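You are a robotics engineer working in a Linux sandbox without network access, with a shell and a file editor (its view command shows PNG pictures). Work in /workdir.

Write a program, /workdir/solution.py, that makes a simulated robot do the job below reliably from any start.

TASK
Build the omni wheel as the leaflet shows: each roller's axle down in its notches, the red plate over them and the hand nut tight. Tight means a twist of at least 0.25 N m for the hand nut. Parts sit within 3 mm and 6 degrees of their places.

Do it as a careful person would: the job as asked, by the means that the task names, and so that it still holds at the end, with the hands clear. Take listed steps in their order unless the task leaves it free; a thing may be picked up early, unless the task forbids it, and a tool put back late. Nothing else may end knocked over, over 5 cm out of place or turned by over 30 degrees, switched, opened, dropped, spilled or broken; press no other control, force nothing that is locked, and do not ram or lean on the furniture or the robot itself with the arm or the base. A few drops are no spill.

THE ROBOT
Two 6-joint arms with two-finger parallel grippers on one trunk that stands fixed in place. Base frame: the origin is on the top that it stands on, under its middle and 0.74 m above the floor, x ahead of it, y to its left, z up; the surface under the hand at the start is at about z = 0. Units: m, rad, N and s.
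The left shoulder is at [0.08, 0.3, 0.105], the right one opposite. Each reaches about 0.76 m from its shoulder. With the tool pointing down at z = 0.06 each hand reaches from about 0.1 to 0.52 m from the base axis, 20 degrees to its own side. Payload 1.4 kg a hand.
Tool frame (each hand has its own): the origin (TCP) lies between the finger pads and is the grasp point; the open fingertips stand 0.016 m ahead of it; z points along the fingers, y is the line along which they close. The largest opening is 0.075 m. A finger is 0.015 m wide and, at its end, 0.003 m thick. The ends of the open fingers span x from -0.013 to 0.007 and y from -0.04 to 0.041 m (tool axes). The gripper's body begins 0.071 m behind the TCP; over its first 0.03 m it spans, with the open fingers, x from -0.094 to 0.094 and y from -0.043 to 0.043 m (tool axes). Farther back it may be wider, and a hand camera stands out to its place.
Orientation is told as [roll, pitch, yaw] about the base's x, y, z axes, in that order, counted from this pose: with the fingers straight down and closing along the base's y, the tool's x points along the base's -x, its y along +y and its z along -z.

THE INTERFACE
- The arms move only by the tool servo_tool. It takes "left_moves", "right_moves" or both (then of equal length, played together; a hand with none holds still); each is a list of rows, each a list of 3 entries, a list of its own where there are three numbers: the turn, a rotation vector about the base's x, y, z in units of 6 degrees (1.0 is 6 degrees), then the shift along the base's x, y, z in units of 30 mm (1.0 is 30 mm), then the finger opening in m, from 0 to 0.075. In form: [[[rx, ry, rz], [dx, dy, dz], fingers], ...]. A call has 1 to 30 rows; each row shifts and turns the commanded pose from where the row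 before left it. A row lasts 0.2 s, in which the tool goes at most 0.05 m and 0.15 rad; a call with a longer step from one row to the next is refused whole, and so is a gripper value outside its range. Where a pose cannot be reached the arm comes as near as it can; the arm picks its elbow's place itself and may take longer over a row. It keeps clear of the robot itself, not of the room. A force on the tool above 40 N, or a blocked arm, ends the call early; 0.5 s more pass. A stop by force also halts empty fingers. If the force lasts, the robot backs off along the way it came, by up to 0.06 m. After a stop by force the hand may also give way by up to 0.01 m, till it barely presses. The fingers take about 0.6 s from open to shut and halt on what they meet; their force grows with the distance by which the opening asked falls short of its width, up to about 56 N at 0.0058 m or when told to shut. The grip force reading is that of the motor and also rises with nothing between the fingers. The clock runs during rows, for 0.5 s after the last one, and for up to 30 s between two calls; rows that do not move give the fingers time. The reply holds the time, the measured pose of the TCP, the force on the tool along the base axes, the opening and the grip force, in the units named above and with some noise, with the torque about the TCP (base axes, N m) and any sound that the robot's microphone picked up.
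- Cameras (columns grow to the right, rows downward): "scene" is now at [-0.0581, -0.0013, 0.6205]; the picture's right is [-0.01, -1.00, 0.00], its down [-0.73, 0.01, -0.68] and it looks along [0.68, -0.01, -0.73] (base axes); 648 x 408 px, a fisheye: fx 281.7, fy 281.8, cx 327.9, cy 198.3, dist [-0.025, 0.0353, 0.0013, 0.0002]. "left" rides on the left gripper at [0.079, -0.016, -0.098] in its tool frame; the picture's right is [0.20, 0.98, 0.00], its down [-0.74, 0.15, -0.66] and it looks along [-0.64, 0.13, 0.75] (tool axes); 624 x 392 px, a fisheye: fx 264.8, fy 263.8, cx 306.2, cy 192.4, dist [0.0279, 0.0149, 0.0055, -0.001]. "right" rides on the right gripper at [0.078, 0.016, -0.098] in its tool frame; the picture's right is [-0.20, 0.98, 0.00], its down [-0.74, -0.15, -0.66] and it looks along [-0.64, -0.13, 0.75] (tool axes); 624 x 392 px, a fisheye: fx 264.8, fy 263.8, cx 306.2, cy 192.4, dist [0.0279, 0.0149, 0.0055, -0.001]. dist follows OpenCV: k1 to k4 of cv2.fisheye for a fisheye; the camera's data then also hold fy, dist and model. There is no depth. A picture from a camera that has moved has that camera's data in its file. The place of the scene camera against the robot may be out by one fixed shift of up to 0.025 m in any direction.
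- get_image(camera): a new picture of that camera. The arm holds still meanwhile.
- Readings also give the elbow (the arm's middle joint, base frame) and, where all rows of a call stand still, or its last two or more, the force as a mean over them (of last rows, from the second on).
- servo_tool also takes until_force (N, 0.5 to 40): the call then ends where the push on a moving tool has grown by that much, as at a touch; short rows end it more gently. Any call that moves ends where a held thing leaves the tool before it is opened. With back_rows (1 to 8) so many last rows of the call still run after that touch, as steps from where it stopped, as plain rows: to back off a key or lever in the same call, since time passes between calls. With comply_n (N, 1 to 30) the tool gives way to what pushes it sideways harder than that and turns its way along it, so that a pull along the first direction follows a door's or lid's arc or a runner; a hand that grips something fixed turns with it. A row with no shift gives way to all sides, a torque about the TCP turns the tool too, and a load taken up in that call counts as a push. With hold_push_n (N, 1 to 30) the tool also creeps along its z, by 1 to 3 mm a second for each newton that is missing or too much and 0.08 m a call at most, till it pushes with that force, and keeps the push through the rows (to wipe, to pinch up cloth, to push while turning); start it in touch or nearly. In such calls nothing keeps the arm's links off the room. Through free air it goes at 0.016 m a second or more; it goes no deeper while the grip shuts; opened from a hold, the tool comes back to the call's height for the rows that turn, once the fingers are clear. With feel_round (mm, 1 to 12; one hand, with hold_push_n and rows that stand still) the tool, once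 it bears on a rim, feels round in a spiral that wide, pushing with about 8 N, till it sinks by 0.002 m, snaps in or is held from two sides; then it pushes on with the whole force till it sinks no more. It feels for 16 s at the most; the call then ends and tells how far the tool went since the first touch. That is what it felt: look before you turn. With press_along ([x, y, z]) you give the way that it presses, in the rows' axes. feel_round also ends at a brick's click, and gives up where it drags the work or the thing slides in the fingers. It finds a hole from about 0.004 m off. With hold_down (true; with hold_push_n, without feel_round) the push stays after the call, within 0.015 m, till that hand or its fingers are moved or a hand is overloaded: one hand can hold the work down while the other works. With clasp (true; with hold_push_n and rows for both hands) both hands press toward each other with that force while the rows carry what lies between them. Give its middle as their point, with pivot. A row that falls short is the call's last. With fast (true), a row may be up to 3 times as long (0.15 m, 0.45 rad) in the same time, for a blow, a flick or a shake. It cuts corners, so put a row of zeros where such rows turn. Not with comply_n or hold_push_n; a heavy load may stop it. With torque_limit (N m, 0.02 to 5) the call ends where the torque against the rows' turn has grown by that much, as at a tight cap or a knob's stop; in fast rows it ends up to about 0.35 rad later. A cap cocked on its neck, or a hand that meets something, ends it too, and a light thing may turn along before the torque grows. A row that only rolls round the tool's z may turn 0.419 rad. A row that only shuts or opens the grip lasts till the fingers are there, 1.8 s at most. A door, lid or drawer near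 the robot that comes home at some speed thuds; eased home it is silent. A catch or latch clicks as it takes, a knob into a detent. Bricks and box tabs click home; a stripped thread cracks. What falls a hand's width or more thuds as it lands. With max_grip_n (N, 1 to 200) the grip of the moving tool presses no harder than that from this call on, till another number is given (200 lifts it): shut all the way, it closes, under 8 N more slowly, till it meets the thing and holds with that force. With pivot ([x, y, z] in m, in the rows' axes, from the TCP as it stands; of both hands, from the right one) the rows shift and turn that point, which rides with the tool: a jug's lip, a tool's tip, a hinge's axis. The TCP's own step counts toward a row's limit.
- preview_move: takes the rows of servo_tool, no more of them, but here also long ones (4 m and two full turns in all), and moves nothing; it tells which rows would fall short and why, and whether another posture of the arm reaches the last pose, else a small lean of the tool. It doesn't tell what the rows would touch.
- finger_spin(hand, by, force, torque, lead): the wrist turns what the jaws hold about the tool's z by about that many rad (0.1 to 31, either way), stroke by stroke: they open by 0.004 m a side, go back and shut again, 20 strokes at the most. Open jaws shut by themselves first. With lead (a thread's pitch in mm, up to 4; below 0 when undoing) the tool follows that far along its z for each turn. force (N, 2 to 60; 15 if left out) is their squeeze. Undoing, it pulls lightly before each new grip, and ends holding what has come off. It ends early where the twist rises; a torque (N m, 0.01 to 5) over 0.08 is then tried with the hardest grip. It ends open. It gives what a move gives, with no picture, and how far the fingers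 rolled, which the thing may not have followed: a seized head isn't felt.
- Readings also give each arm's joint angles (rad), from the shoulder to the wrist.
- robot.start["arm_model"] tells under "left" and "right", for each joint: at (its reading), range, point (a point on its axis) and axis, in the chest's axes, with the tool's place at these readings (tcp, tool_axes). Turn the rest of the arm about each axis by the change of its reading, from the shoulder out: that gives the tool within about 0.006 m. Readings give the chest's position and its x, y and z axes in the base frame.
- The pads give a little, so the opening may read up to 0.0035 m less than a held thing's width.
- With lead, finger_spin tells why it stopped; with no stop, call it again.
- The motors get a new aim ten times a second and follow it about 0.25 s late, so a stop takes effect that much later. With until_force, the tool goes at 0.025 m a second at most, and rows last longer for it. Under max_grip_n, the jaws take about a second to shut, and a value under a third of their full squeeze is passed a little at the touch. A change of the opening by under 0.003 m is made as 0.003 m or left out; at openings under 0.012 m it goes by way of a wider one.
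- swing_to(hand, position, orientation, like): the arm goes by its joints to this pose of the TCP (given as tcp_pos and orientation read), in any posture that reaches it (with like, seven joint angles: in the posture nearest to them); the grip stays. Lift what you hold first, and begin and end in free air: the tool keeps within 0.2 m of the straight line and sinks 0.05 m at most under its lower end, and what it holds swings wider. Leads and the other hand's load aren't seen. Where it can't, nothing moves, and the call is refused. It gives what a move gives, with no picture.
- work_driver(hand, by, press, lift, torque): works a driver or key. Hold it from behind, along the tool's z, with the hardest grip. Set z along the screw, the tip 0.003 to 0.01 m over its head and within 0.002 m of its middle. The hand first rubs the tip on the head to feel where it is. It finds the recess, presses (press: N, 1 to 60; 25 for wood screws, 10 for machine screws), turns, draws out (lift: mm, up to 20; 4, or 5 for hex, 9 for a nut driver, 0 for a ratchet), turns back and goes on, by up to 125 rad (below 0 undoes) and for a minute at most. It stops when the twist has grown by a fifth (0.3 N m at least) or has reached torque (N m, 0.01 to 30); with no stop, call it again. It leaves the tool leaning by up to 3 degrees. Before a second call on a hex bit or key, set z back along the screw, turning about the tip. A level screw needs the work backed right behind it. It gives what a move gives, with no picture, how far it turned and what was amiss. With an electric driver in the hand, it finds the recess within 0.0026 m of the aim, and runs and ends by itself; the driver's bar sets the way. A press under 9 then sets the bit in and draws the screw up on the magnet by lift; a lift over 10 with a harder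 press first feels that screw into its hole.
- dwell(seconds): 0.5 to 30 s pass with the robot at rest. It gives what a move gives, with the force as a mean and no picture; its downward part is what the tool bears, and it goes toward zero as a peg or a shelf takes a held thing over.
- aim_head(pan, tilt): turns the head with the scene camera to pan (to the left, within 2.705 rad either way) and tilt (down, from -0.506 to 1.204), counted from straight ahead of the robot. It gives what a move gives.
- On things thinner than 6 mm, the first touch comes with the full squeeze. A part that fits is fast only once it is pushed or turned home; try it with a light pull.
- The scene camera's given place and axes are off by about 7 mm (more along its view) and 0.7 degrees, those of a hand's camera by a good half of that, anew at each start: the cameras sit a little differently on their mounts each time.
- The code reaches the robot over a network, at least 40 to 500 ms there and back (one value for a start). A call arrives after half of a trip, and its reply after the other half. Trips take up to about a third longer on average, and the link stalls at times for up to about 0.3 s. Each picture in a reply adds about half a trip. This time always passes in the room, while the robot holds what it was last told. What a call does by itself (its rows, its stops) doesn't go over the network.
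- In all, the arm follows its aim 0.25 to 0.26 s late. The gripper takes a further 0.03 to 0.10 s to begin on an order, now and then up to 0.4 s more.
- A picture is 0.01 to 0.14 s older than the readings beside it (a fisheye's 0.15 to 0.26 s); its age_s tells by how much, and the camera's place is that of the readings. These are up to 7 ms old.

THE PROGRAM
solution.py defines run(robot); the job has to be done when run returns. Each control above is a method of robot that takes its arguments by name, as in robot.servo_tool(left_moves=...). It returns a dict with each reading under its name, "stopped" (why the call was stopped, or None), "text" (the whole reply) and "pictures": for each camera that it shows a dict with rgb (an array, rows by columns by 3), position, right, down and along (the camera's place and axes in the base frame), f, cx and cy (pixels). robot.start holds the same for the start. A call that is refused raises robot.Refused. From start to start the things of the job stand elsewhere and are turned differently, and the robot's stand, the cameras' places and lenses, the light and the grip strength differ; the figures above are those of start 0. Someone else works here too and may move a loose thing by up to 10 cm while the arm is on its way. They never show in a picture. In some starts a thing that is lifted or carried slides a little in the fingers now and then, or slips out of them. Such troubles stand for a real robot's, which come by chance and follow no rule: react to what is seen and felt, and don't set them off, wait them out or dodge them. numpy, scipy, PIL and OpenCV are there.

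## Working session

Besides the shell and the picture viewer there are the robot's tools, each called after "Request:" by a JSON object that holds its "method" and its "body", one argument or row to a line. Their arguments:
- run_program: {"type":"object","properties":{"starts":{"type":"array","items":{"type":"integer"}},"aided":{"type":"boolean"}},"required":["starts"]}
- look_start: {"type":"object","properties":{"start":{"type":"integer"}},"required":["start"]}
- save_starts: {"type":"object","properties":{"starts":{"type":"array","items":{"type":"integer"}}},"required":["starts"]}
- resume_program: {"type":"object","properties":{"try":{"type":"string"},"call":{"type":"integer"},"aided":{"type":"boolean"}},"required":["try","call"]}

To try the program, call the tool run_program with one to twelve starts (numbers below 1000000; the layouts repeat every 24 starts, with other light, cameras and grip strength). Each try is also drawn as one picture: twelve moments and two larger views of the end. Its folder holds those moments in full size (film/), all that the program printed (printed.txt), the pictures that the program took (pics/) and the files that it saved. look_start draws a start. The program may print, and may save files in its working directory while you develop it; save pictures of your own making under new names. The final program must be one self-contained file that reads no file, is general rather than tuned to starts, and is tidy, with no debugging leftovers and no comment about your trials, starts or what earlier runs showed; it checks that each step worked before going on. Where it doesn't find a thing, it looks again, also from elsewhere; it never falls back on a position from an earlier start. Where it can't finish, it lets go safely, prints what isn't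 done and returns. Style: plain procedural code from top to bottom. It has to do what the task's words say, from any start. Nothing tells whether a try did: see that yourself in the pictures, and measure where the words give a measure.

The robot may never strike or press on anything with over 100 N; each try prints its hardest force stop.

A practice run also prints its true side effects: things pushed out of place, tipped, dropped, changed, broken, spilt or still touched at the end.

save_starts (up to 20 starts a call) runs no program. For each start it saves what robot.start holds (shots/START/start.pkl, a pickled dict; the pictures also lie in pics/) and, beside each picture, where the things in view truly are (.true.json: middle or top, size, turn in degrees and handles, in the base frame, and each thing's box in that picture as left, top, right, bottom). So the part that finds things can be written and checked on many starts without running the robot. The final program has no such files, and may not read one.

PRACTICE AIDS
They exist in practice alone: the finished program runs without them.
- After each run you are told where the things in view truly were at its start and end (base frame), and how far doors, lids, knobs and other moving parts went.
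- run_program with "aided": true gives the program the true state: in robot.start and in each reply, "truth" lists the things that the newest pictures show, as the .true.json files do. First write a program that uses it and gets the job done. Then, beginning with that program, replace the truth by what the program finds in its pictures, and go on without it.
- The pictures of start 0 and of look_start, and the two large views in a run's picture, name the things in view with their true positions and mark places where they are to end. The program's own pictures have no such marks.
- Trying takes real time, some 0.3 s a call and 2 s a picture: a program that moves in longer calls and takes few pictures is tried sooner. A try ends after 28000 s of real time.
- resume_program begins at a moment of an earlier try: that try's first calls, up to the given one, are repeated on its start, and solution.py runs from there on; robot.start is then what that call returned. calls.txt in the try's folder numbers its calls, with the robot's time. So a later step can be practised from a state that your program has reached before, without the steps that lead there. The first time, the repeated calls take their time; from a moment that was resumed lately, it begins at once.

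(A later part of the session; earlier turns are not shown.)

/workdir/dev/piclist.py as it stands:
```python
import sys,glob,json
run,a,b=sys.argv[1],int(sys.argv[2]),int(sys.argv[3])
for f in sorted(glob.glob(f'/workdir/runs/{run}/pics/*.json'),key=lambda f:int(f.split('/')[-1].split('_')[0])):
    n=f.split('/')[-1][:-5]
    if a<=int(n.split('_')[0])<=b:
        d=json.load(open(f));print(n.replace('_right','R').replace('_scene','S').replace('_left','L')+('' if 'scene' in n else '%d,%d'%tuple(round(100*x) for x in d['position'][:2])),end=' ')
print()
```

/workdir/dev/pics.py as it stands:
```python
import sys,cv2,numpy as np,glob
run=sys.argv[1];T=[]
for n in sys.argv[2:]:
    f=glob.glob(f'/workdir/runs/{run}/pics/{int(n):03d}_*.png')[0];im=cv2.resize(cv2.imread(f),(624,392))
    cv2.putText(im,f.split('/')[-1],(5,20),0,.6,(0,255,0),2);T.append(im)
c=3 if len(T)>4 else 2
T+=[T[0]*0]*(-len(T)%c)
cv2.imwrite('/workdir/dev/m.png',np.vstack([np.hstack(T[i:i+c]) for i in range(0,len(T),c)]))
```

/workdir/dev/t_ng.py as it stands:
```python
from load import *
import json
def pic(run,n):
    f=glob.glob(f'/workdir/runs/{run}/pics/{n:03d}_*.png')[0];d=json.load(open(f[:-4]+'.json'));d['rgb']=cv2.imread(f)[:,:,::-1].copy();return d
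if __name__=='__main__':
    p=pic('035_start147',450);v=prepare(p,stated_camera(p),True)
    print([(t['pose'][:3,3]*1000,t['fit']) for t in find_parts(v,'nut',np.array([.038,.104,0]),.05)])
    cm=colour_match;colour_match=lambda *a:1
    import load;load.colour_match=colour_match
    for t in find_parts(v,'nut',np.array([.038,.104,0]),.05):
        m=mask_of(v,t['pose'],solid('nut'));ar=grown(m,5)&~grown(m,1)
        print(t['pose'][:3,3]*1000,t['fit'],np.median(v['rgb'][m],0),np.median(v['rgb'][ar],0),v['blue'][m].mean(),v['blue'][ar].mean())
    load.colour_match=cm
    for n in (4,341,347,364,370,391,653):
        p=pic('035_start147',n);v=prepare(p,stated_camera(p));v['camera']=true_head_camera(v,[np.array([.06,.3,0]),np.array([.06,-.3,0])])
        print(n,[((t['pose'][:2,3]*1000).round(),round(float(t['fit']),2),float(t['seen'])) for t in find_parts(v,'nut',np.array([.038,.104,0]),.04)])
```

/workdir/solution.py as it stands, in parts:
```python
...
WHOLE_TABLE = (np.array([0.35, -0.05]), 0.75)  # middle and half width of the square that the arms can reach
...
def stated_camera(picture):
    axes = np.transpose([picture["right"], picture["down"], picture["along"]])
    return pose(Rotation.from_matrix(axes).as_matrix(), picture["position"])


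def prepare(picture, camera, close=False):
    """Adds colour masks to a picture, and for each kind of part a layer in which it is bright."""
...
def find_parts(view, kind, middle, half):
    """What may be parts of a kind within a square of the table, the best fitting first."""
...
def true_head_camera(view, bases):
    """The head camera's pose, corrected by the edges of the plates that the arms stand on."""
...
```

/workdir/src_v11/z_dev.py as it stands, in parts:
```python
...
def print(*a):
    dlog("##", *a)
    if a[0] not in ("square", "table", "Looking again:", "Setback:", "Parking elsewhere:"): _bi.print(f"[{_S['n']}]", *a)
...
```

Request:
{"method": "run_program", "body": {
  "starts": [193,203,204,205,206,207,208,209,210,211,212,213]
}}

```text
start 193: the program ran to its end; ended at 1110 s after 491 calls; force stops 0; side effects: none; picture: runs/045_start193/film.png
truly, at the start (base frame, m): omni wheel hub middle [0.331, -0.255, 0.026], turned 37.0 degrees; rubber roller middle [0.195, -0.333, 0.012], turned 37.0 degrees; rubber roller middle [0.128, 0.072, 0.012], turned 158.0 degrees; rubber roller middle [0.307, -0.101, 0.012], turned -22.0 degrees; rubber roller middle [0.246, -0.047, 0.012], turned -67.0 degrees; rubber roller middle [0.154, -0.246, 0.012], turned -138.0 degrees; rubber roller middle [0.406, -0.18, 0.012], turned -25.0 degrees; rubber roller middle [0.268, -0.498, 0.012], turned 73.0 degrees; rubber roller middle [0.41, -0.507, 0.012], turned 26.0 degrees; clamp plate middle [0.652, -0.438, 0.009], turned 117.0 degrees; hand nut middle [0.088, -0.014, 0.009], turned 125.0 degrees; leaflet middle [0.483, -0.05, 0.133], turned -46.0 degrees; roller rack middle [0.473, -0.397, 0.004], turned -45.0 degrees;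 roller rack middle [0.169, -0.093, 0.004], turned -45.0 degrees
truly, at the end (base frame, m): omni wheel hub middle [0.333, -0.258, 0.026], turned -162.0 degrees; rubber roller middle [0.385, -0.283, 0.014], turned -117.0 degrees; rubber roller middle [0.281, -0.232, 0.014], turned -117.0 degrees; rubber roller middle [0.388, -0.239, 0.014], turned 108.0 degrees; rubber roller middle [0.351, -0.312, 0.014], turned 19.0 degrees; rubber roller middle [0.278, -0.276, 0.014], turned -72.0 degrees; rubber roller middle [0.307, -0.309, 0.014], turned 153.0 degrees; rubber roller middle [0.359, -0.206, 0.014], turned -27.0 degrees; rubber roller middle [0.315, -0.203, 0.014], turned -162.0 degrees; clamp plate middle [0.333, -0.258, 0.026], turned 18.0 degrees; hand nut middle [0.333, -0.258, 0.044], turned -163.0 degrees; roller rack middle [0.473, -0.397, 0.004], turned -45.0 degrees; roller rack middle [0.164, -0.096, 0.004], turned -45.0 degrees; leaflet middle [0.483, -0.05, 0.133], turned -46.0 degrees
The wheel is built; the nut took 0.42 N m.

start 203: the program ran to its end; ended at 956 s after 440 calls; force stops 0; side effects: none; picture: runs/045_start203/film.png
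truly, at the start (base frame, m): omni wheel hub middle [0.325, -0.243, 0.026], turned -56.0 degrees; rubber roller middle [0.092, 0.089, 0.012], turned 169.0 degrees; rubber roller middle [0.292, -0.057, 0.012], turned 2.0 degrees; rubber roller middle [0.226, 0.101, 0.012], turned 82.0 degrees; rubber roller middle [0.271, -0.122, 0.012], turned -26.0 degrees; rubber roller middle [0.213, -0.278, 0.012], turned 140.0 degrees; rubber roller middle [0.379, -0.354, 0.012], turned -155.0 degrees; rubber roller middle [0.419, -0.235, 0.012], turned -103.0 degrees; rubber roller middle [0.561, -0.483, 0.012], turned -107.0 degrees; clamp plate middle [0.687, -0.568, 0.009], turned 24.0 degrees; hand nut middle [0.237, 0.002, 0.009], turned 114.0 degrees; roller rack middle [0.491, -0.316, 0.004], turned -49.0 degrees; leaflet middle [0.505, -0.03, 0.133], turned -50.0 degrees; roller rack middle [0.169, -0.093, 0.004], turned -45.0 degrees
truly, at the end (base frame, m): omni wheel hub middle [0.33, -0.235, 0.026], turned 149.0 degrees; rubber roller middle [0.3, -0.284, 0.014], turned -31.0 degrees; rubber roller middle [0.344, -0.29, 0.014], turned -166.0 degrees; rubber roller middle [0.316, -0.178, 0.014], turned -166.0 degrees; rubber roller middle [0.379, -0.264, 0.014], turned -121.0 degrees; rubber roller middle [0.36, -0.184, 0.014], turned -31.0 degrees; rubber roller middle [0.28, -0.204, 0.014], turned 58.0 degrees; rubber roller middle [0.386, -0.22, 0.014], turned 104.0 degrees; rubber roller middle [0.273, -0.248, 0.014], turned 104.0 degrees; clamp plate middle [0.33, -0.235, 0.026], turned -121.0 degrees; hand nut middle [0.33, -0.235, 0.044], turned -57.0 degrees; roller rack middle [0.491, -0.316, 0.004], turned -49.0 degrees; roller rack middle [0.169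, -0.093, 0.004], turned -45.0 degrees; leaflet middle [0.505, -0.03, 0.133], turned -50.0 degrees
The wheel is built; the nut took 0.50 N m.

start 204: the program ran to its end; ended at 1063 s after 448 calls; force stops 0; side effects: none; picture: runs/045_start204/film.png
truly, at the start (base frame, m): omni wheel hub middle [0.27, -0.339, 0.026], turned 52.0 degrees; rubber roller middle [0.211, 0.021, 0.012], turned 95.0 degrees; rubber roller middle [0.149, -0.24, 0.012], turned -97.0 degrees; rubber roller middle [0.447, -0.224, 0.012], turned -172.0 degrees; rubber roller middle [0.36, -0.185, 0.012], turned -141.0 degrees; rubber roller middle [0.305, -0.215, 0.012], turned 46.0 degrees; rubber roller middle [0.594, -0.282, 0.012], turned 8.0 degrees; rubber roller middle [0.493, -0.506, 0.012], turned -174.0 degrees; rubber roller middle [0.48, -0.405, 0.017], turned 178.0 degrees; clamp plate middle [0.61, -0.584, 0.009], turned 32.0 degrees; hand nut middle [0.092, 0.048, 0.009], turned -106.0 degrees; leaflet middle [0.496, 0.004, 0.133], turned -56.0 degrees; roller rack middle [0.473, -0.397, 0.004], turned -45.0 degrees; roller rack middle [0.169, -0.093, 0.004], turned -45.0 degrees
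truly, at the end (base frame, m): omni wheel hub middle [0.275, -0.34, 0.026], turned -93.0 degrees; rubber roller middle [0.218, -0.337, 0.014], turned -92.0 degrees; rubber roller middle [0.318, -0.3, 0.014], turned 133.0 degrees; rubber roller middle [0.273, -0.398, 0.014], turned -3.0 degrees; rubber roller middle [0.315, -0.383, 0.014], turned 42.0 degrees; rubber roller middle [0.236, -0.297, 0.014], turned -138.0 degrees; rubber roller middle [0.278, -0.282, 0.014], turned 177.0 degrees; rubber roller middle [0.233, -0.379, 0.014], turned -47.0 degrees; rubber roller middle [0.334, -0.342, 0.014], turned 87.0 degrees; clamp plate middle [0.275, -0.34, 0.026], turned -92.0 degrees; hand nut middle [0.275, -0.34, 0.044], turned 115.0 degrees; roller rack middle [0.169, -0.093, 0.004], turned -45.0 degrees; leaflet middle [0.496, 0.004, 0.133], turned -56.0 degrees; roller rack middle [0.473, -0.397, 0.004], turned -45.0 degrees
Setback: the right arm was stopped: stopped in row 8 (right hand): the held thing left the tool; the commanded pose is now the measured one
The wheel is built; the nut took 0.40 N m.

start 205: the program ran to its end; ended at 988 s after 455 calls; force stops 0; side effects: none; picture: runs/045_start205/film.png
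truly, at the start (base frame, m): omni wheel hub middle [0.188, -0.052, 0.026], turned 31.0 degrees; rubber roller middle [0.438, 0.279, 0.012], turned -174.0 degrees; rubber roller middle [0.35, 0.048, 0.012], turned -6.0 degrees; rubber roller middle [0.27, 0.434, 0.012], turned 167.0 degrees; rubber roller middle [0.056, 0.09, 0.012], turned 126.0 degrees; rubber roller middle [0.228, -0.32, 0.012], turned 120.0 degrees; rubber roller middle [0.365, -0.122, 0.012], turned 91.0 degrees; rubber roller middle [0.331, -0.059, 0.012], turned 130.0 degrees; rubber roller middle [0.395, -0.286, 0.012], turned 105.0 degrees; clamp plate middle [0.364, -0.422, 0.009], turned 73.0 degrees; hand nut middle [0.445, 0.408, 0.009], turned 129.0 degrees; roller rack middle [0.342, 0.18, 0.004], turned -111.0 degrees; roller rack middle [0.254, -0.215, 0.004], turned -90.0 degrees; leaflet middle [0.567, -0.005, 0.133], turned -83.0 degrees
truly, at the end (base frame, m): omni wheel hub middle [0.203, -0.051, 0.026], turned -165.0 degrees; rubber roller middle [0.218, -0.107, 0.014], turned 15.0 degrees; rubber roller middle [0.174, -0.102, 0.014], turned 150.0 degrees; rubber roller middle [0.253, -0.08, 0.014], turned -120.0 degrees; rubber roller middle [0.187, 0.005, 0.014], turned -165.0 degrees; rubber roller middle [0.231, 0.0, 0.014], turned -30.0 degrees; rubber roller middle [0.152, -0.023, 0.014], turned -120.0 degrees; rubber roller middle [0.147, -0.067, 0.014], turned -75.0 degrees; rubber roller middle [0.258, -0.035, 0.014], turned 105.0 degrees; clamp plate middle [0.203, -0.051, 0.026], turned 15.0 degrees; hand nut middle [0.203, -0.051, 0.044], turned 14.0 degrees; roller rack middle [0.254, -0.215, 0.004], turned -90.0 degrees; leaflet middle [0.567, -0.005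, 0.133], turned -83.0 degrees; roller rack middle [0.342, 0.18, 0.004], turned -111.0 degrees
Setback: the roller is not where it was last seen
The wheel is built; the nut took 0.41 N m.

start 206: the program ran to its end; ended at 873 s after 426 calls; force stops 0; side effects: none; picture: runs/045_start206/film.png
truly, at the start (base frame, m): omni wheel hub middle [0.314, -0.2, 0.026], turned 140.0 degrees; rubber roller middle [0.22, 0.143, 0.012], turned -160.0 degrees; rubber roller middle [0.42, -0.042, 0.012], turned 180.0 degrees; rubber roller middle [0.359, -0.06, 0.012], turned -46.0 degrees; rubber roller middle [0.264, -0.094, 0.012], turned -81.0 degrees; rubber roller middle [0.412, -0.146, 0.012], turned 31.0 degrees; rubber roller middle [0.545, -0.242, 0.012], turned 149.0 degrees; rubber roller middle [0.184, -0.299, 0.012], turned -178.0 degrees; rubber roller middle [0.634, -0.3, 0.012], turned -58.0 degrees; clamp plate middle [0.573, -0.468, 0.009], turned 30.0 degrees; hand nut middle [0.178, -0.162, 0.009], turned 4.0 degrees; roller rack middle [0.473, -0.326, 0.004], turned -45.0 degrees; leaflet middle [0.559, 0.055, 0.133], turned -44.0 degrees; roller rack middle [0.169, -0.022, 0.004], turned -45.0 degrees
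truly, at the end (base frame, m): omni wheel hub middle [0.316, -0.207, 0.026], turned -40.0 degrees; rubber roller middle [0.353, -0.162, 0.014], turned -41.0 degrees; rubber roller middle [0.32, -0.265, 0.014], turned 5.0 degrees; rubber roller middle [0.258, -0.212, 0.014], turned 94.0 degrees; rubber roller middle [0.36, -0.244, 0.014], turned 50.0 degrees; rubber roller middle [0.311, -0.149, 0.014], turned -176.0 degrees; rubber roller middle [0.278, -0.251, 0.014], turned -40.0 degrees; rubber roller middle [0.373, -0.202, 0.014], turned -85.0 degrees; rubber roller middle [0.271, -0.169, 0.014], turned -131.0 degrees; clamp plate middle [0.316, -0.207, 0.026], turned -130.0 degrees; hand nut middle [0.316, -0.207, 0.044], turned -73.0 degrees; roller rack middle [0.473, -0.326, 0.004], turned -45.0 degrees; roller rack middle [0.169, -0.022, 0.004], turned -45.0 degrees; leaflet middle [0.559, 0.055, 0.133], turned -44.0 degrees
The wheel is built; the nut took 0.44 N m.

start 207: the program ran to its end; ended at 860 s after 426 calls; force stops 0; side effects: none; picture: runs/045_start207/film.png
truly, at the start (base frame, m): omni wheel hub middle [0.39, -0.188, 0.026], turned -17.0 degrees; rubber roller middle [0.297, 0.063, 0.012], turned -20.0 degrees; rubber roller middle [0.043, 0.073, 0.012], turned -9.0 degrees; rubber roller middle [0.126, 0.058, 0.012], turned -103.0 degrees; rubber roller middle [0.076, -0.097, 0.012], turned 128.0 degrees; rubber roller middle [0.222, -0.122, 0.012], turned 154.0 degrees; rubber roller middle [0.586, -0.248, 0.012], turned -12.0 degrees; rubber roller middle [0.413, -0.436, 0.012], turned 115.0 degrees; rubber roller middle [0.297, -0.32, 0.012], turned -123.0 degrees; clamp plate middle [0.691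, -0.394, 0.009], turned -109.0 degrees; hand nut middle [0.308, -0.02, 0.009], turned 106.0 degrees; roller rack middle [0.473, -0.326, 0.004], turned -45.0 degrees; leaflet middle [0.6, -0.019, 0.133], turned -51.0 degrees; roller rack middle [0.169, -0.022, 0.004], turned -45.0 degrees
truly, at the end (base frame, m): omni wheel hub middle [0.397, -0.196, 0.026], turned -164.0 degrees; rubber roller middle [0.368, -0.247, 0.014], turned 151.0 degrees; rubber roller middle [0.346, -0.168, 0.014], turned -119.0 degrees; rubber roller middle [0.447, -0.225, 0.014], turned 61.0 degrees; rubber roller middle [0.453, -0.181, 0.014], turned -75.0 degrees; rubber roller middle [0.341, -0.212, 0.014], turned -75.0 degrees; rubber roller middle [0.412, -0.252, 0.014], turned -164.0 degrees; rubber roller middle [0.382, -0.14, 0.014], turned 15.0 degrees; rubber roller middle [0.425, -0.146, 0.014], turned 151.0 degrees; clamp plate middle [0.397, -0.196, 0.026], turned 105.0 degrees; hand nut middle [0.397, -0.196, 0.044], turned 77.0 degrees; roller rack middle [0.473, -0.326, 0.004], turned -45.0 degrees; roller rack middle [0.169, -0.022, 0.004], turned -45.0 degrees; leaflet middle [0.6, -0.019, 0.133], turned -51.0 degrees
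The wheel is built; the nut took 0.39 N m.

start 208: the program ran to its end; ended at 828 s after 399 calls; force stops 0; side effects: none; picture: runs/045_start208/film.png
truly, at the start (base frame, m): omni wheel hub middle [0.356, -0.1, 0.026], turned 139.0 degrees; rubber roller middle [0.32, -0.223, 0.012], turned -112.0 degrees; rubber roller middle [0.255, -0.167, 0.012], turned 117.0 degrees; rubber roller middle [0.072, 0.071, 0.012], turned 23.0 degrees; rubber roller middle [0.457, -0.197, 0.012], turned 134.0 degrees; rubber roller middle [0.357, -0.438, 0.012], turned 168.0 degrees; rubber roller middle [0.458, -0.466, 0.012], turned -108.0 degrees; rubber roller middle [0.265, -0.369, 0.012], turned 18.0 degrees; rubber roller middle [0.519, -0.502, 0.012], turned 141.0 degrees; clamp plate middle [0.631, -0.432, 0.009], turned 71.0 degrees; hand nut middle [0.277, 0.079, 0.009], turned 141.0 degrees; leaflet middle [0.559, -0.03, 0.133], turned -45.0 degrees; roller rack middle [0.169, -0.022, 0.004], turned -45.0 degrees; roller rack middle [0.473, -0.326, 0.004], turned -45.0 degrees
truly, at the end (base frame, m): omni wheel hub middle [0.366, -0.104, 0.026], turned -43.0 degrees; rubber roller middle [0.424, -0.101, 0.014], turned 92.0 degrees; rubber roller middle [0.405, -0.061, 0.014], turned -43.0 degrees; rubber roller middle [0.308, -0.106, 0.014], turned -88.0 degrees; rubber roller middle [0.324, -0.064, 0.014], turned 47.0 degrees; rubber roller middle [0.409, -0.143, 0.014], turned 47.0 degrees; rubber roller middle [0.327, -0.147, 0.014], turned 137.0 degrees; rubber roller middle [0.364, -0.046, 0.014], turned -178.0 degrees; rubber roller middle [0.369, -0.162, 0.014], turned 3.0 degrees; clamp plate middle [0.366, -0.104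, 0.026], turned -43.0 degrees; hand nut middle [0.366, -0.104, 0.044], turned -57.0 degrees; roller rack middle [0.473, -0.326, 0.004], turned -45.0 degrees; leaflet middle [0.559, -0.03, 0.133], turned -45.0 degrees; roller rack middle [0.169, -0.022, 0.004], turned -45.0 degrees
The wheel is built; the nut took 0.41 N m.

start 209: the program ran to its end; ended at 916 s after 464 calls; force stops 0; side effects: none; picture: runs/045_start209/film.png
truly, at the start (base frame, m): omni wheel hub middle [0.315, -0.218, 0.026], turned -135.0 degrees; rubber roller middle [0.303, 0.021, 0.012], turned 145.0 degrees; rubber roller middle [0.345, -0.075, 0.012], turned -8.0 degrees; rubber roller middle [0.332, -0.355, 0.012], turned -142.0 degrees; rubber roller middle [0.406, -0.304, 0.012], turned -81.0 degrees; rubber roller middle [0.471, -0.243, 0.012], turned -130.0 degrees; rubber roller middle [0.564, -0.567, 0.012], turned -91.0 degrees; rubber roller middle [0.665, -0.632, 0.012], turned 57.0 degrees; rubber roller middle [0.679, -0.448, 0.012], turned -165.0 degrees; clamp plate middle [0.419, -0.601, 0.009], turned 67.0 degrees; hand nut middle [0.217, -0.31, 0.009], turned 91.0 degrees; leaflet middle [0.579, -0.092, 0.133], turned -49.0 degrees; roller rack middle [0.473, -0.397, 0.004], turned -45.0 degrees; roller rack middle [0.169, -0.093, 0.004], turned -45.0 degrees
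truly, at the end (base frame, m): omni wheel hub middle [0.324, -0.23, 0.026], turned 106.0 degrees; rubber roller middle [0.352, -0.18, 0.014], turned -29.0 degrees; rubber roller middle [0.374, -0.258, 0.014], turned -119.0 degrees; rubber roller middle [0.268, -0.247, 0.014], turned 106.0 degrees; rubber roller middle [0.296, -0.281, 0.014], turned 151.0 degrees; rubber roller middle [0.379, -0.214, 0.014], turned 107.0 degrees; rubber roller middle [0.34, -0.286, 0.014], turned -164.0 degrees; rubber roller middle [0.308, -0.175, 0.014], turned -164.0 degrees; rubber roller middle [0.273, -0.203, 0.014], turned 61.0 degrees; clamp plate middle [0.324, -0.23, 0.026], turned 16.0 degrees; hand nut middle [0.324, -0.23, 0.044], turned -9.0 degrees; roller rack middle [0.473, -0.397, 0.004], turned -45.0 degrees; roller rack middle [0.169, -0.093, 0.004], turned -45.0 degrees; leaflet middle [0.579, -0.092, 0.133], turned -49.0 degrees
The wheel is built; the nut took 0.45 N m.

start 210: the program ran to its end; ended at 872 s after 433 calls; force stops 0; side effects: none; picture: runs/045_start210/film.png
truly, at the start (base frame, m): omni wheel hub middle [0.332, -0.197, 0.026], turned -46.0 degrees; rubber roller middle [0.089, 0.041, 0.012], turned 172.0 degrees; rubber roller middle [0.368, -0.085, 0.012], turned -149.0 degrees; rubber roller middle [0.201, 0.152, 0.012], turned -39.0 degrees; rubber roller middle [0.402, -0.273, 0.012], turned -38.0 degrees; rubber roller middle [0.224, -0.244, 0.012], turned 87.0 degrees; rubber roller middle [0.625, -0.319, 0.012], turned -117.0 degrees; rubber roller middle [0.253, -0.32, 0.012], turned -122.0 degrees; rubber roller middle [0.326, -0.425, 0.012], turned -130.0 degrees; clamp plate middle [0.726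, -0.392, 0.009], turned 39.0 degrees; hand nut middle [0.281, 0.054, 0.009], turned 50.0 degrees; roller rack middle [0.473, -0.326, 0.004], turned -45.0 degrees; leaflet middle [0.615, -0.03, 0.133], turned -56.0 degrees; roller rack middle [0.169, -0.022, 0.004], turned -45.0 degrees
truly, at the end (base frame, m): omni wheel hub middle [0.266, -0.162, 0.026], turned 112.0 degrees; rubber roller middle [0.211, -0.184, 0.014], turned -68.0 degrees; rubber roller middle [0.287, -0.215, 0.014], turned 22.0 degrees; rubber roller middle [0.244, -0.108, 0.014], turned -159.0 degrees; rubber roller middle [0.287, -0.109, 0.014], turned 157.0 degrees; rubber roller middle [0.319, -0.14, 0.014], turned -68.0 degrees; rubber roller middle [0.212, -0.139, 0.014], turned -113.0 degrees; rubber roller middle [0.319, -0.184, 0.014], turned 67.0 degrees; rubber roller middle [0.243, -0.216, 0.014], turned 157.0 degrees; clamp plate middle [0.266, -0.162, 0.026], turned -158.0 degrees; hand nut middle [0.266, -0.162, 0.044], turned -22.0 degrees; roller rack middle [0.473, -0.326, 0.004], turned -45.0 degrees; roller rack middle [0.169, -0.022, 0.004], turned -45.0 degrees; leaflet middle [0.615, -0.03, 0.133], turned -56.0 degrees
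The wheel is built; the nut took 0.44 N m.

start 211: the program ran to its end; ended at 1036 s after 446 calls; force stops 0; side effects: none; picture: runs/045_start211/film.png
truly, at the start (base frame, m): omni wheel hub middle [0.36, -0.114, 0.026], turned -126.0 degrees; rubber roller middle [0.232, 0.069, 0.012], turned -18.0 degrees; rubber roller middle [0.189, 0.176, 0.012], turned 22.0 degrees; rubber roller middle [0.326, 0.119, 0.012], turned -115.0 degrees; rubber roller middle [0.393, -0.286, 0.012], turned 107.0 degrees; rubber roller middle [0.462, -0.19, 0.012], turned 20.0 degrees; rubber roller middle [0.289, -0.207, 0.012], turned -179.0 degrees; rubber roller middle [0.445, -0.504, 0.012], turned -149.0 degrees; rubber roller middle [0.339, -0.36, 0.012], turned -159.0 degrees; clamp plate middle [0.681, -0.467, 0.009], turned 8.0 degrees; hand nut middle [0.275, 0.045, 0.009], turned 102.0 degrees; roller rack middle [0.508, -0.361, 0.004], turned -45.0 degrees; roller rack middle [0.157, -0.081, 0.004], turned -19.0 degrees; leaflet middle [0.649, -0.043, 0.133], turned -43.0 degrees
truly, at the end (base frame, m): omni wheel hub middle [0.364, -0.131, 0.026], turned 54.0 degrees; rubber roller middle [0.307, -0.14, 0.014], turned 98.0 degrees; rubber roller middle [0.33, -0.179, 0.014], turned 144.0 degrees; rubber roller middle [0.373, -0.189, 0.014], turned 9.0 degrees; rubber roller middle [0.317, -0.097, 0.014], turned -127.0 degrees; rubber roller middle [0.411, -0.166, 0.014], turned -126.0 degrees; rubber roller middle [0.399, -0.085, 0.014], turned -37.0 degrees; rubber roller middle [0.356, -0.074, 0.014], turned 8.0 degrees; rubber roller middle [0.422, -0.123, 0.014], turned 98.0 degrees; clamp plate middle [0.364, -0.131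, 0.026], turned -126.0 degrees; hand nut middle [0.364, -0.131, 0.044], turned -65.0 degrees; roller rack middle [0.508, -0.361, 0.004], turned -45.0 degrees; roller rack middle [0.157, -0.081, 0.004], turned -19.0 degrees; leaflet middle [0.649, -0.043, 0.133], turned -43.0 degrees
The wheel is built; the nut took 0.39 N m.

start 212: the program ran to its end; ended at 867 s after 446 calls; force stops 0; side effects: none; picture: runs/045_start212/film.png
truly, at the start (base frame, m): omni wheel hub middle [0.432, -0.24, 0.026], turned 136.0 degrees; rubber roller middle [0.296, -0.092, 0.012], turned 165.0 degrees; rubber roller middle [0.275, -0.328, 0.012], turned 60.0 degrees; rubber roller middle [0.1, -0.113, 0.017], turned 68.0 degrees; rubber roller middle [0.1, 0.104, 0.012], turned -127.0 degrees; rubber roller middle [0.396, -0.406, 0.012], turned -58.0 degrees; rubber roller middle [0.311, -0.19, 0.012], turned -85.0 degrees; rubber roller middle [0.25, -0.253, 0.012], turned -25.0 degrees; rubber roller middle [0.572, -0.267, 0.012], turned -30.0 degrees; clamp plate middle [0.591, -0.605, 0.009], turned -160.0 degrees; hand nut middle [0.185, 0.01, 0.009], turned 15.0 degrees; roller rack middle [0.507, -0.369, 0.004], turned -46.0 degrees; leaflet middle [0.535, -0.064, 0.133], turned -48.0 degrees; roller rack middle [0.12, -0.127, 0.004], turned -14.0 degrees
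truly, at the end (base frame, m): omni wheel hub middle [0.427, -0.244, 0.026], turned 23.0 degrees; rubber roller middle [0.406, -0.297, 0.014], turned -22.0 degrees; rubber roller middle [0.481, -0.221, 0.014], turned -67.0 degrees; rubber roller middle [0.374, -0.267, 0.014], turned -67.0 degrees; rubber roller middle [0.481, -0.265, 0.014], turned 68.0 degrees; rubber roller middle [0.373, -0.223, 0.014], turned -112.0 degrees; rubber roller middle [0.449, -0.19, 0.014], turned 158.0 degrees; rubber roller middle [0.404, -0.191, 0.014], turned -157.0 degrees; rubber roller middle [0.45, -0.297, 0.014], turned -157.0 degrees; clamp plate middle [0.428, -0.244, 0.026], turned 113.0 degrees; hand nut middle [0.427, -0.244, 0.044], turned -138.0 degrees; roller rack middle [0.507, -0.369, 0.004], turned -46.0 degrees; roller rack middle [0.121, -0.127, 0.004], turned -14.0 degrees; leaflet middle [0.535, -0.064, 0.133], turned -48.0 degrees
The wheel is built; the nut took 0.45 N m.

start 213: the program ran to its end; ended at 1056 s after 566 calls; force stops 0; side effects: none; picture: runs/045_start213/film.png
truly, at the start (base frame, m): omni wheel hub middle [0.272, -0.078, 0.026], turned 113.0 degrees; rubber roller middle [0.183, 0.246, 0.012], turned -50.0 degrees; rubber roller middle [0.254, 0.226, 0.012], turned 125.0 degrees; rubber roller middle [0.395, 0.154, 0.012], turned -140.0 degrees; rubber roller middle [0.135, 0.032, 0.012], turned 178.0 degrees; rubber roller middle [0.102, -0.111, 0.012], turned 84.0 degrees; rubber roller middle [0.258, -0.22, 0.012], turned 7.0 degrees; rubber roller middle [0.435, -0.323, 0.012], turned 144.0 degrees; rubber roller middle [0.047, -0.11, 0.012], turned 52.0 degrees; clamp plate middle [0.258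, -0.548, 0.009], turned -108.0 degrees; hand nut middle [0.323, 0.265, 0.009], turned -149.0 degrees; roller rack middle [0.254, -0.315, 0.004], turned -90.0 degrees; roller rack middle [0.254, 0.115, 0.004], turned -90.0 degrees; leaflet middle [0.574, -0.014, 0.133], turned -103.0 degrees
truly, at the end (base frame, m): omni wheel hub middle [0.283, -0.07, 0.026], turned -3.0 degrees; rubber roller middle [0.281, -0.129, 0.014], turned 177.0 degrees; rubber roller middle [0.241, -0.11, 0.014], turned -48.0 degrees; rubber roller middle [0.326, -0.032, 0.014], turned 133.0 degrees; rubber roller middle [0.323, -0.113, 0.014], turned 42.0 degrees; rubber roller middle [0.286, -0.013, 0.014], turned -3.0 degrees; rubber roller middle [0.225, -0.068, 0.014], turned -93.0 degrees; rubber roller middle [0.244, -0.028, 0.014], turned 42.0 degrees; rubber roller middle [0.342, -0.073, 0.014], turned -93.0 degrees; clamp plate middle [0.284, -0.071, 0.026], turned 178.0 degrees; hand nut middle [0.283, -0.07, 0.044], turned -99.0 degrees; roller rack middle [0.254, -0.315, 0.004], turned -90.0 degrees; leaflet middle [0.574, -0.014, 0.133], turned -103.0 degrees; roller rack middle [0.254, 0.115, 0.004], turned -90.0 degrees
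Setback: the right arm was stopped: stopped in row 8 (right hand): the held thing left the tool; the commanded pose is now the measured one
The wheel is built; the nut took 0.47 N m.
```

```bash
cd /workdir; cmp solution.py sol_clean_045.py && echo same; cd dev; cat > t_track.py <<'E'
from t_ng import *
import sys
B=[np.array([.06,.3,0]),np.array([.06,-.3,0])]
run=sys.argv[1];p=pic(run,3);v=prepare(p,stated_camera(p));E=inv(v['camera'])@true_head_camera(v,B)
for n in sorted(int(f.split('/')[-1].split('_')[0]) for f in glob.glob(f'/workdir/runs/{run}/pics/*scene.png'))[1:]:
    p=pic(run,n);v=prepare(p,stated_camera(p)@E)
    print(n,*[f"{k}{(t['pose'][:2,3]*1000).round()}" for k in sys.argv[2:] for t in find_parts(v,k,*WHOLE_TABLE)[:1] if t['fit']>.6],end=' | ')
print()
E
python t_track.py 045_start210 hub wheel; python piclist.py 045_start210 3 40; for s in 204 213; do echo; python t_track.py 045_start$s plate wheel; done
```

```text
same
3 hub[ 332. -196.] | 4 hub[ 332. -196.] | 9 hub[ 332. -196.] | 28 hub[ 260. -139.] wheel[ 715. -386.] | 52 hub[ 259. -139.] | 75 hub[ 259. -139.] wheel[ 716. -386.] | 97 hub[ 259. -139.] | 119 wheel[ 716. -386.] | 140 | 169 hub[ 260. -139.] | 200 hub[ 259. -139.] | 218 hub[ 260. -139.] wheel[ 717. -386.] | 245 hub[ 259. -139.] wheel[ 715. -386.] | 264 hub[ 259. -139.] wheel[ 369. -448.] | 291 wheel[ 260. -140.] | 
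003S 004S 006L31,21 008R32,-28 009S 014R29,-24 018R28,-18 022R31,-18 026R26,-18 028S 031R39,-37 033R39,-37 038R39,-37 

3 plate[ 609. -583.] wheel[ 589. -566.] | 4 plate[ 608. -583.] wheel[ 589. -566.] | 10 plate[ 609. -583.] wheel[ 589. -566.] | 29 plate[ 608. -583.] wheel[ 589. -567.] | 55 plate[ 607. -583.] | 78 | 107 | 129 | 155 | 180 | 195 plate[ 608. -583.] wheel[ 588. -566.] | 215 plate[ 609. -583.] wheel[ 589. -566.] | 247 plate[ 609. -584.] wheel[ 589. -567.] | 261 plate[ 599. -577.] wheel[ 580. -561.] | 274 plate[ 599. -577.] wheel[ 580. -562.] | 294 plate[ 420. -242.] wheel[ 405. -236.] | 321 plate[ 277. -345.] wheel[ 269. -338.] | 

3 plate[ 839. -234.] wheel[ 812. -228.] | 4 plate[ 839. -234.] wheel[ 812. -228.] | 9 plate[ 839. -234.] wheel[ 812. -228.] | 25 plate[ 260. -552.] wheel[ 250. -537.] | 49 plate[ 839. -234.] wheel[589.  26.] | 75 wheel[590.  26.] | 108 plate[ 260. -552.] wheel[ 251. -537.] | 143 plate[ 839. -234.] wheel[ 812. -228.] | 177 plate[ 839. -234.] wheel[ 811. -228.] | 195 plate[ 839. -234.] wheel[ 812. -227.] | 224 plate[ 839. -234.] wheel[ 811. -228.] | 249 plate[ 260. -552.] wheel[ 251. -537.] | 284 plate[ 260. -551.] wheel[ 251. -537.] | 301 plate[ 839. -234.] wheel[ 811. -228.] | 339 plate[ 839. -234.] wheel[ 812. -228.] | 351 plate[ 839. -234.] wheel[ 812. -228.] | 364 plate[ 839. -234.] wheel[ 812. -228.] | 371 plate[ 260. -550.] wheel[ 250. -536.] | 402 plate[281. -79.] wheel[273. -78.] | 419 plate[ 839. -234.] wheel[ 812. -227.] | 426 plate[281. -79.] wheel[273. -77.] | 
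```

View /workdir/runs/045_start210/film.png

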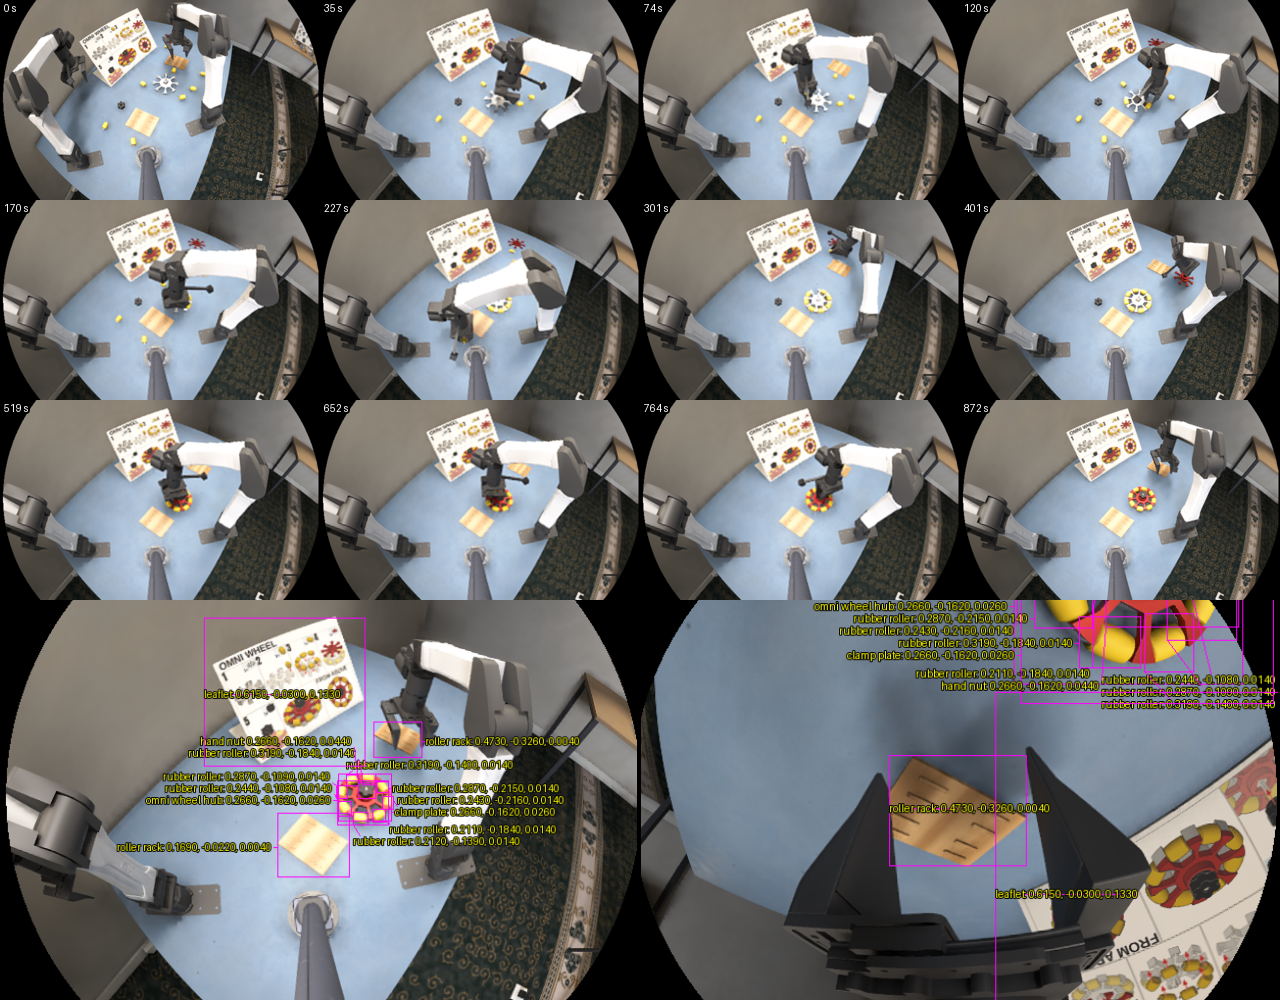

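```bash
cd /workdir/dev; python piclist.py 045_start213 280 445; python piclist.py 045_start204 245 280
```

```text
283R33,-12 284S 286R33,11 288R32,10 290R31,11 294R32,10 301S 307R13,-4 311R14,-5 315R14,-5 317R27,-16 320R27,-16 322R27,-16 324R27,-16 326R27,-16 328R27,-16 332R27,-16 334R26,-13 338R30,-12 339S 341R33,-54 343R33,-54 351S 354R26,-1 357R21,-7 359R29,-13 363R30,-10 364S 366L-1,46 367L-1,46 370R-1,-47 371S 373R23,-48 375R24,-47 379R24,-47 380R24,-47 382R20,-2 384R20,-2 387R20,-2 389R20,-2 390R20,-2 392R20,-2 394R20,-2 396R20,-2 401R23,-2 402S 404R30,12 406R29,12 408R29,14 412R29,13 419S 421L-1,46 422L-1,46 425R-2,-47 426S 433R3,15 437R3,14 441R3,14 445R3,14 
246R25,-37 247S 249R51,-47 251R51,-47 253R52,-47 261S 264R23,-30 267R24,-30 269R23,-38 273R26,-38 274S 277R45,-56 279R45,-56 
```

```bash
cd /workdir/dev; python pics.py 045_start213 339 343 351 364 371 380
```

```text
(no output)
```

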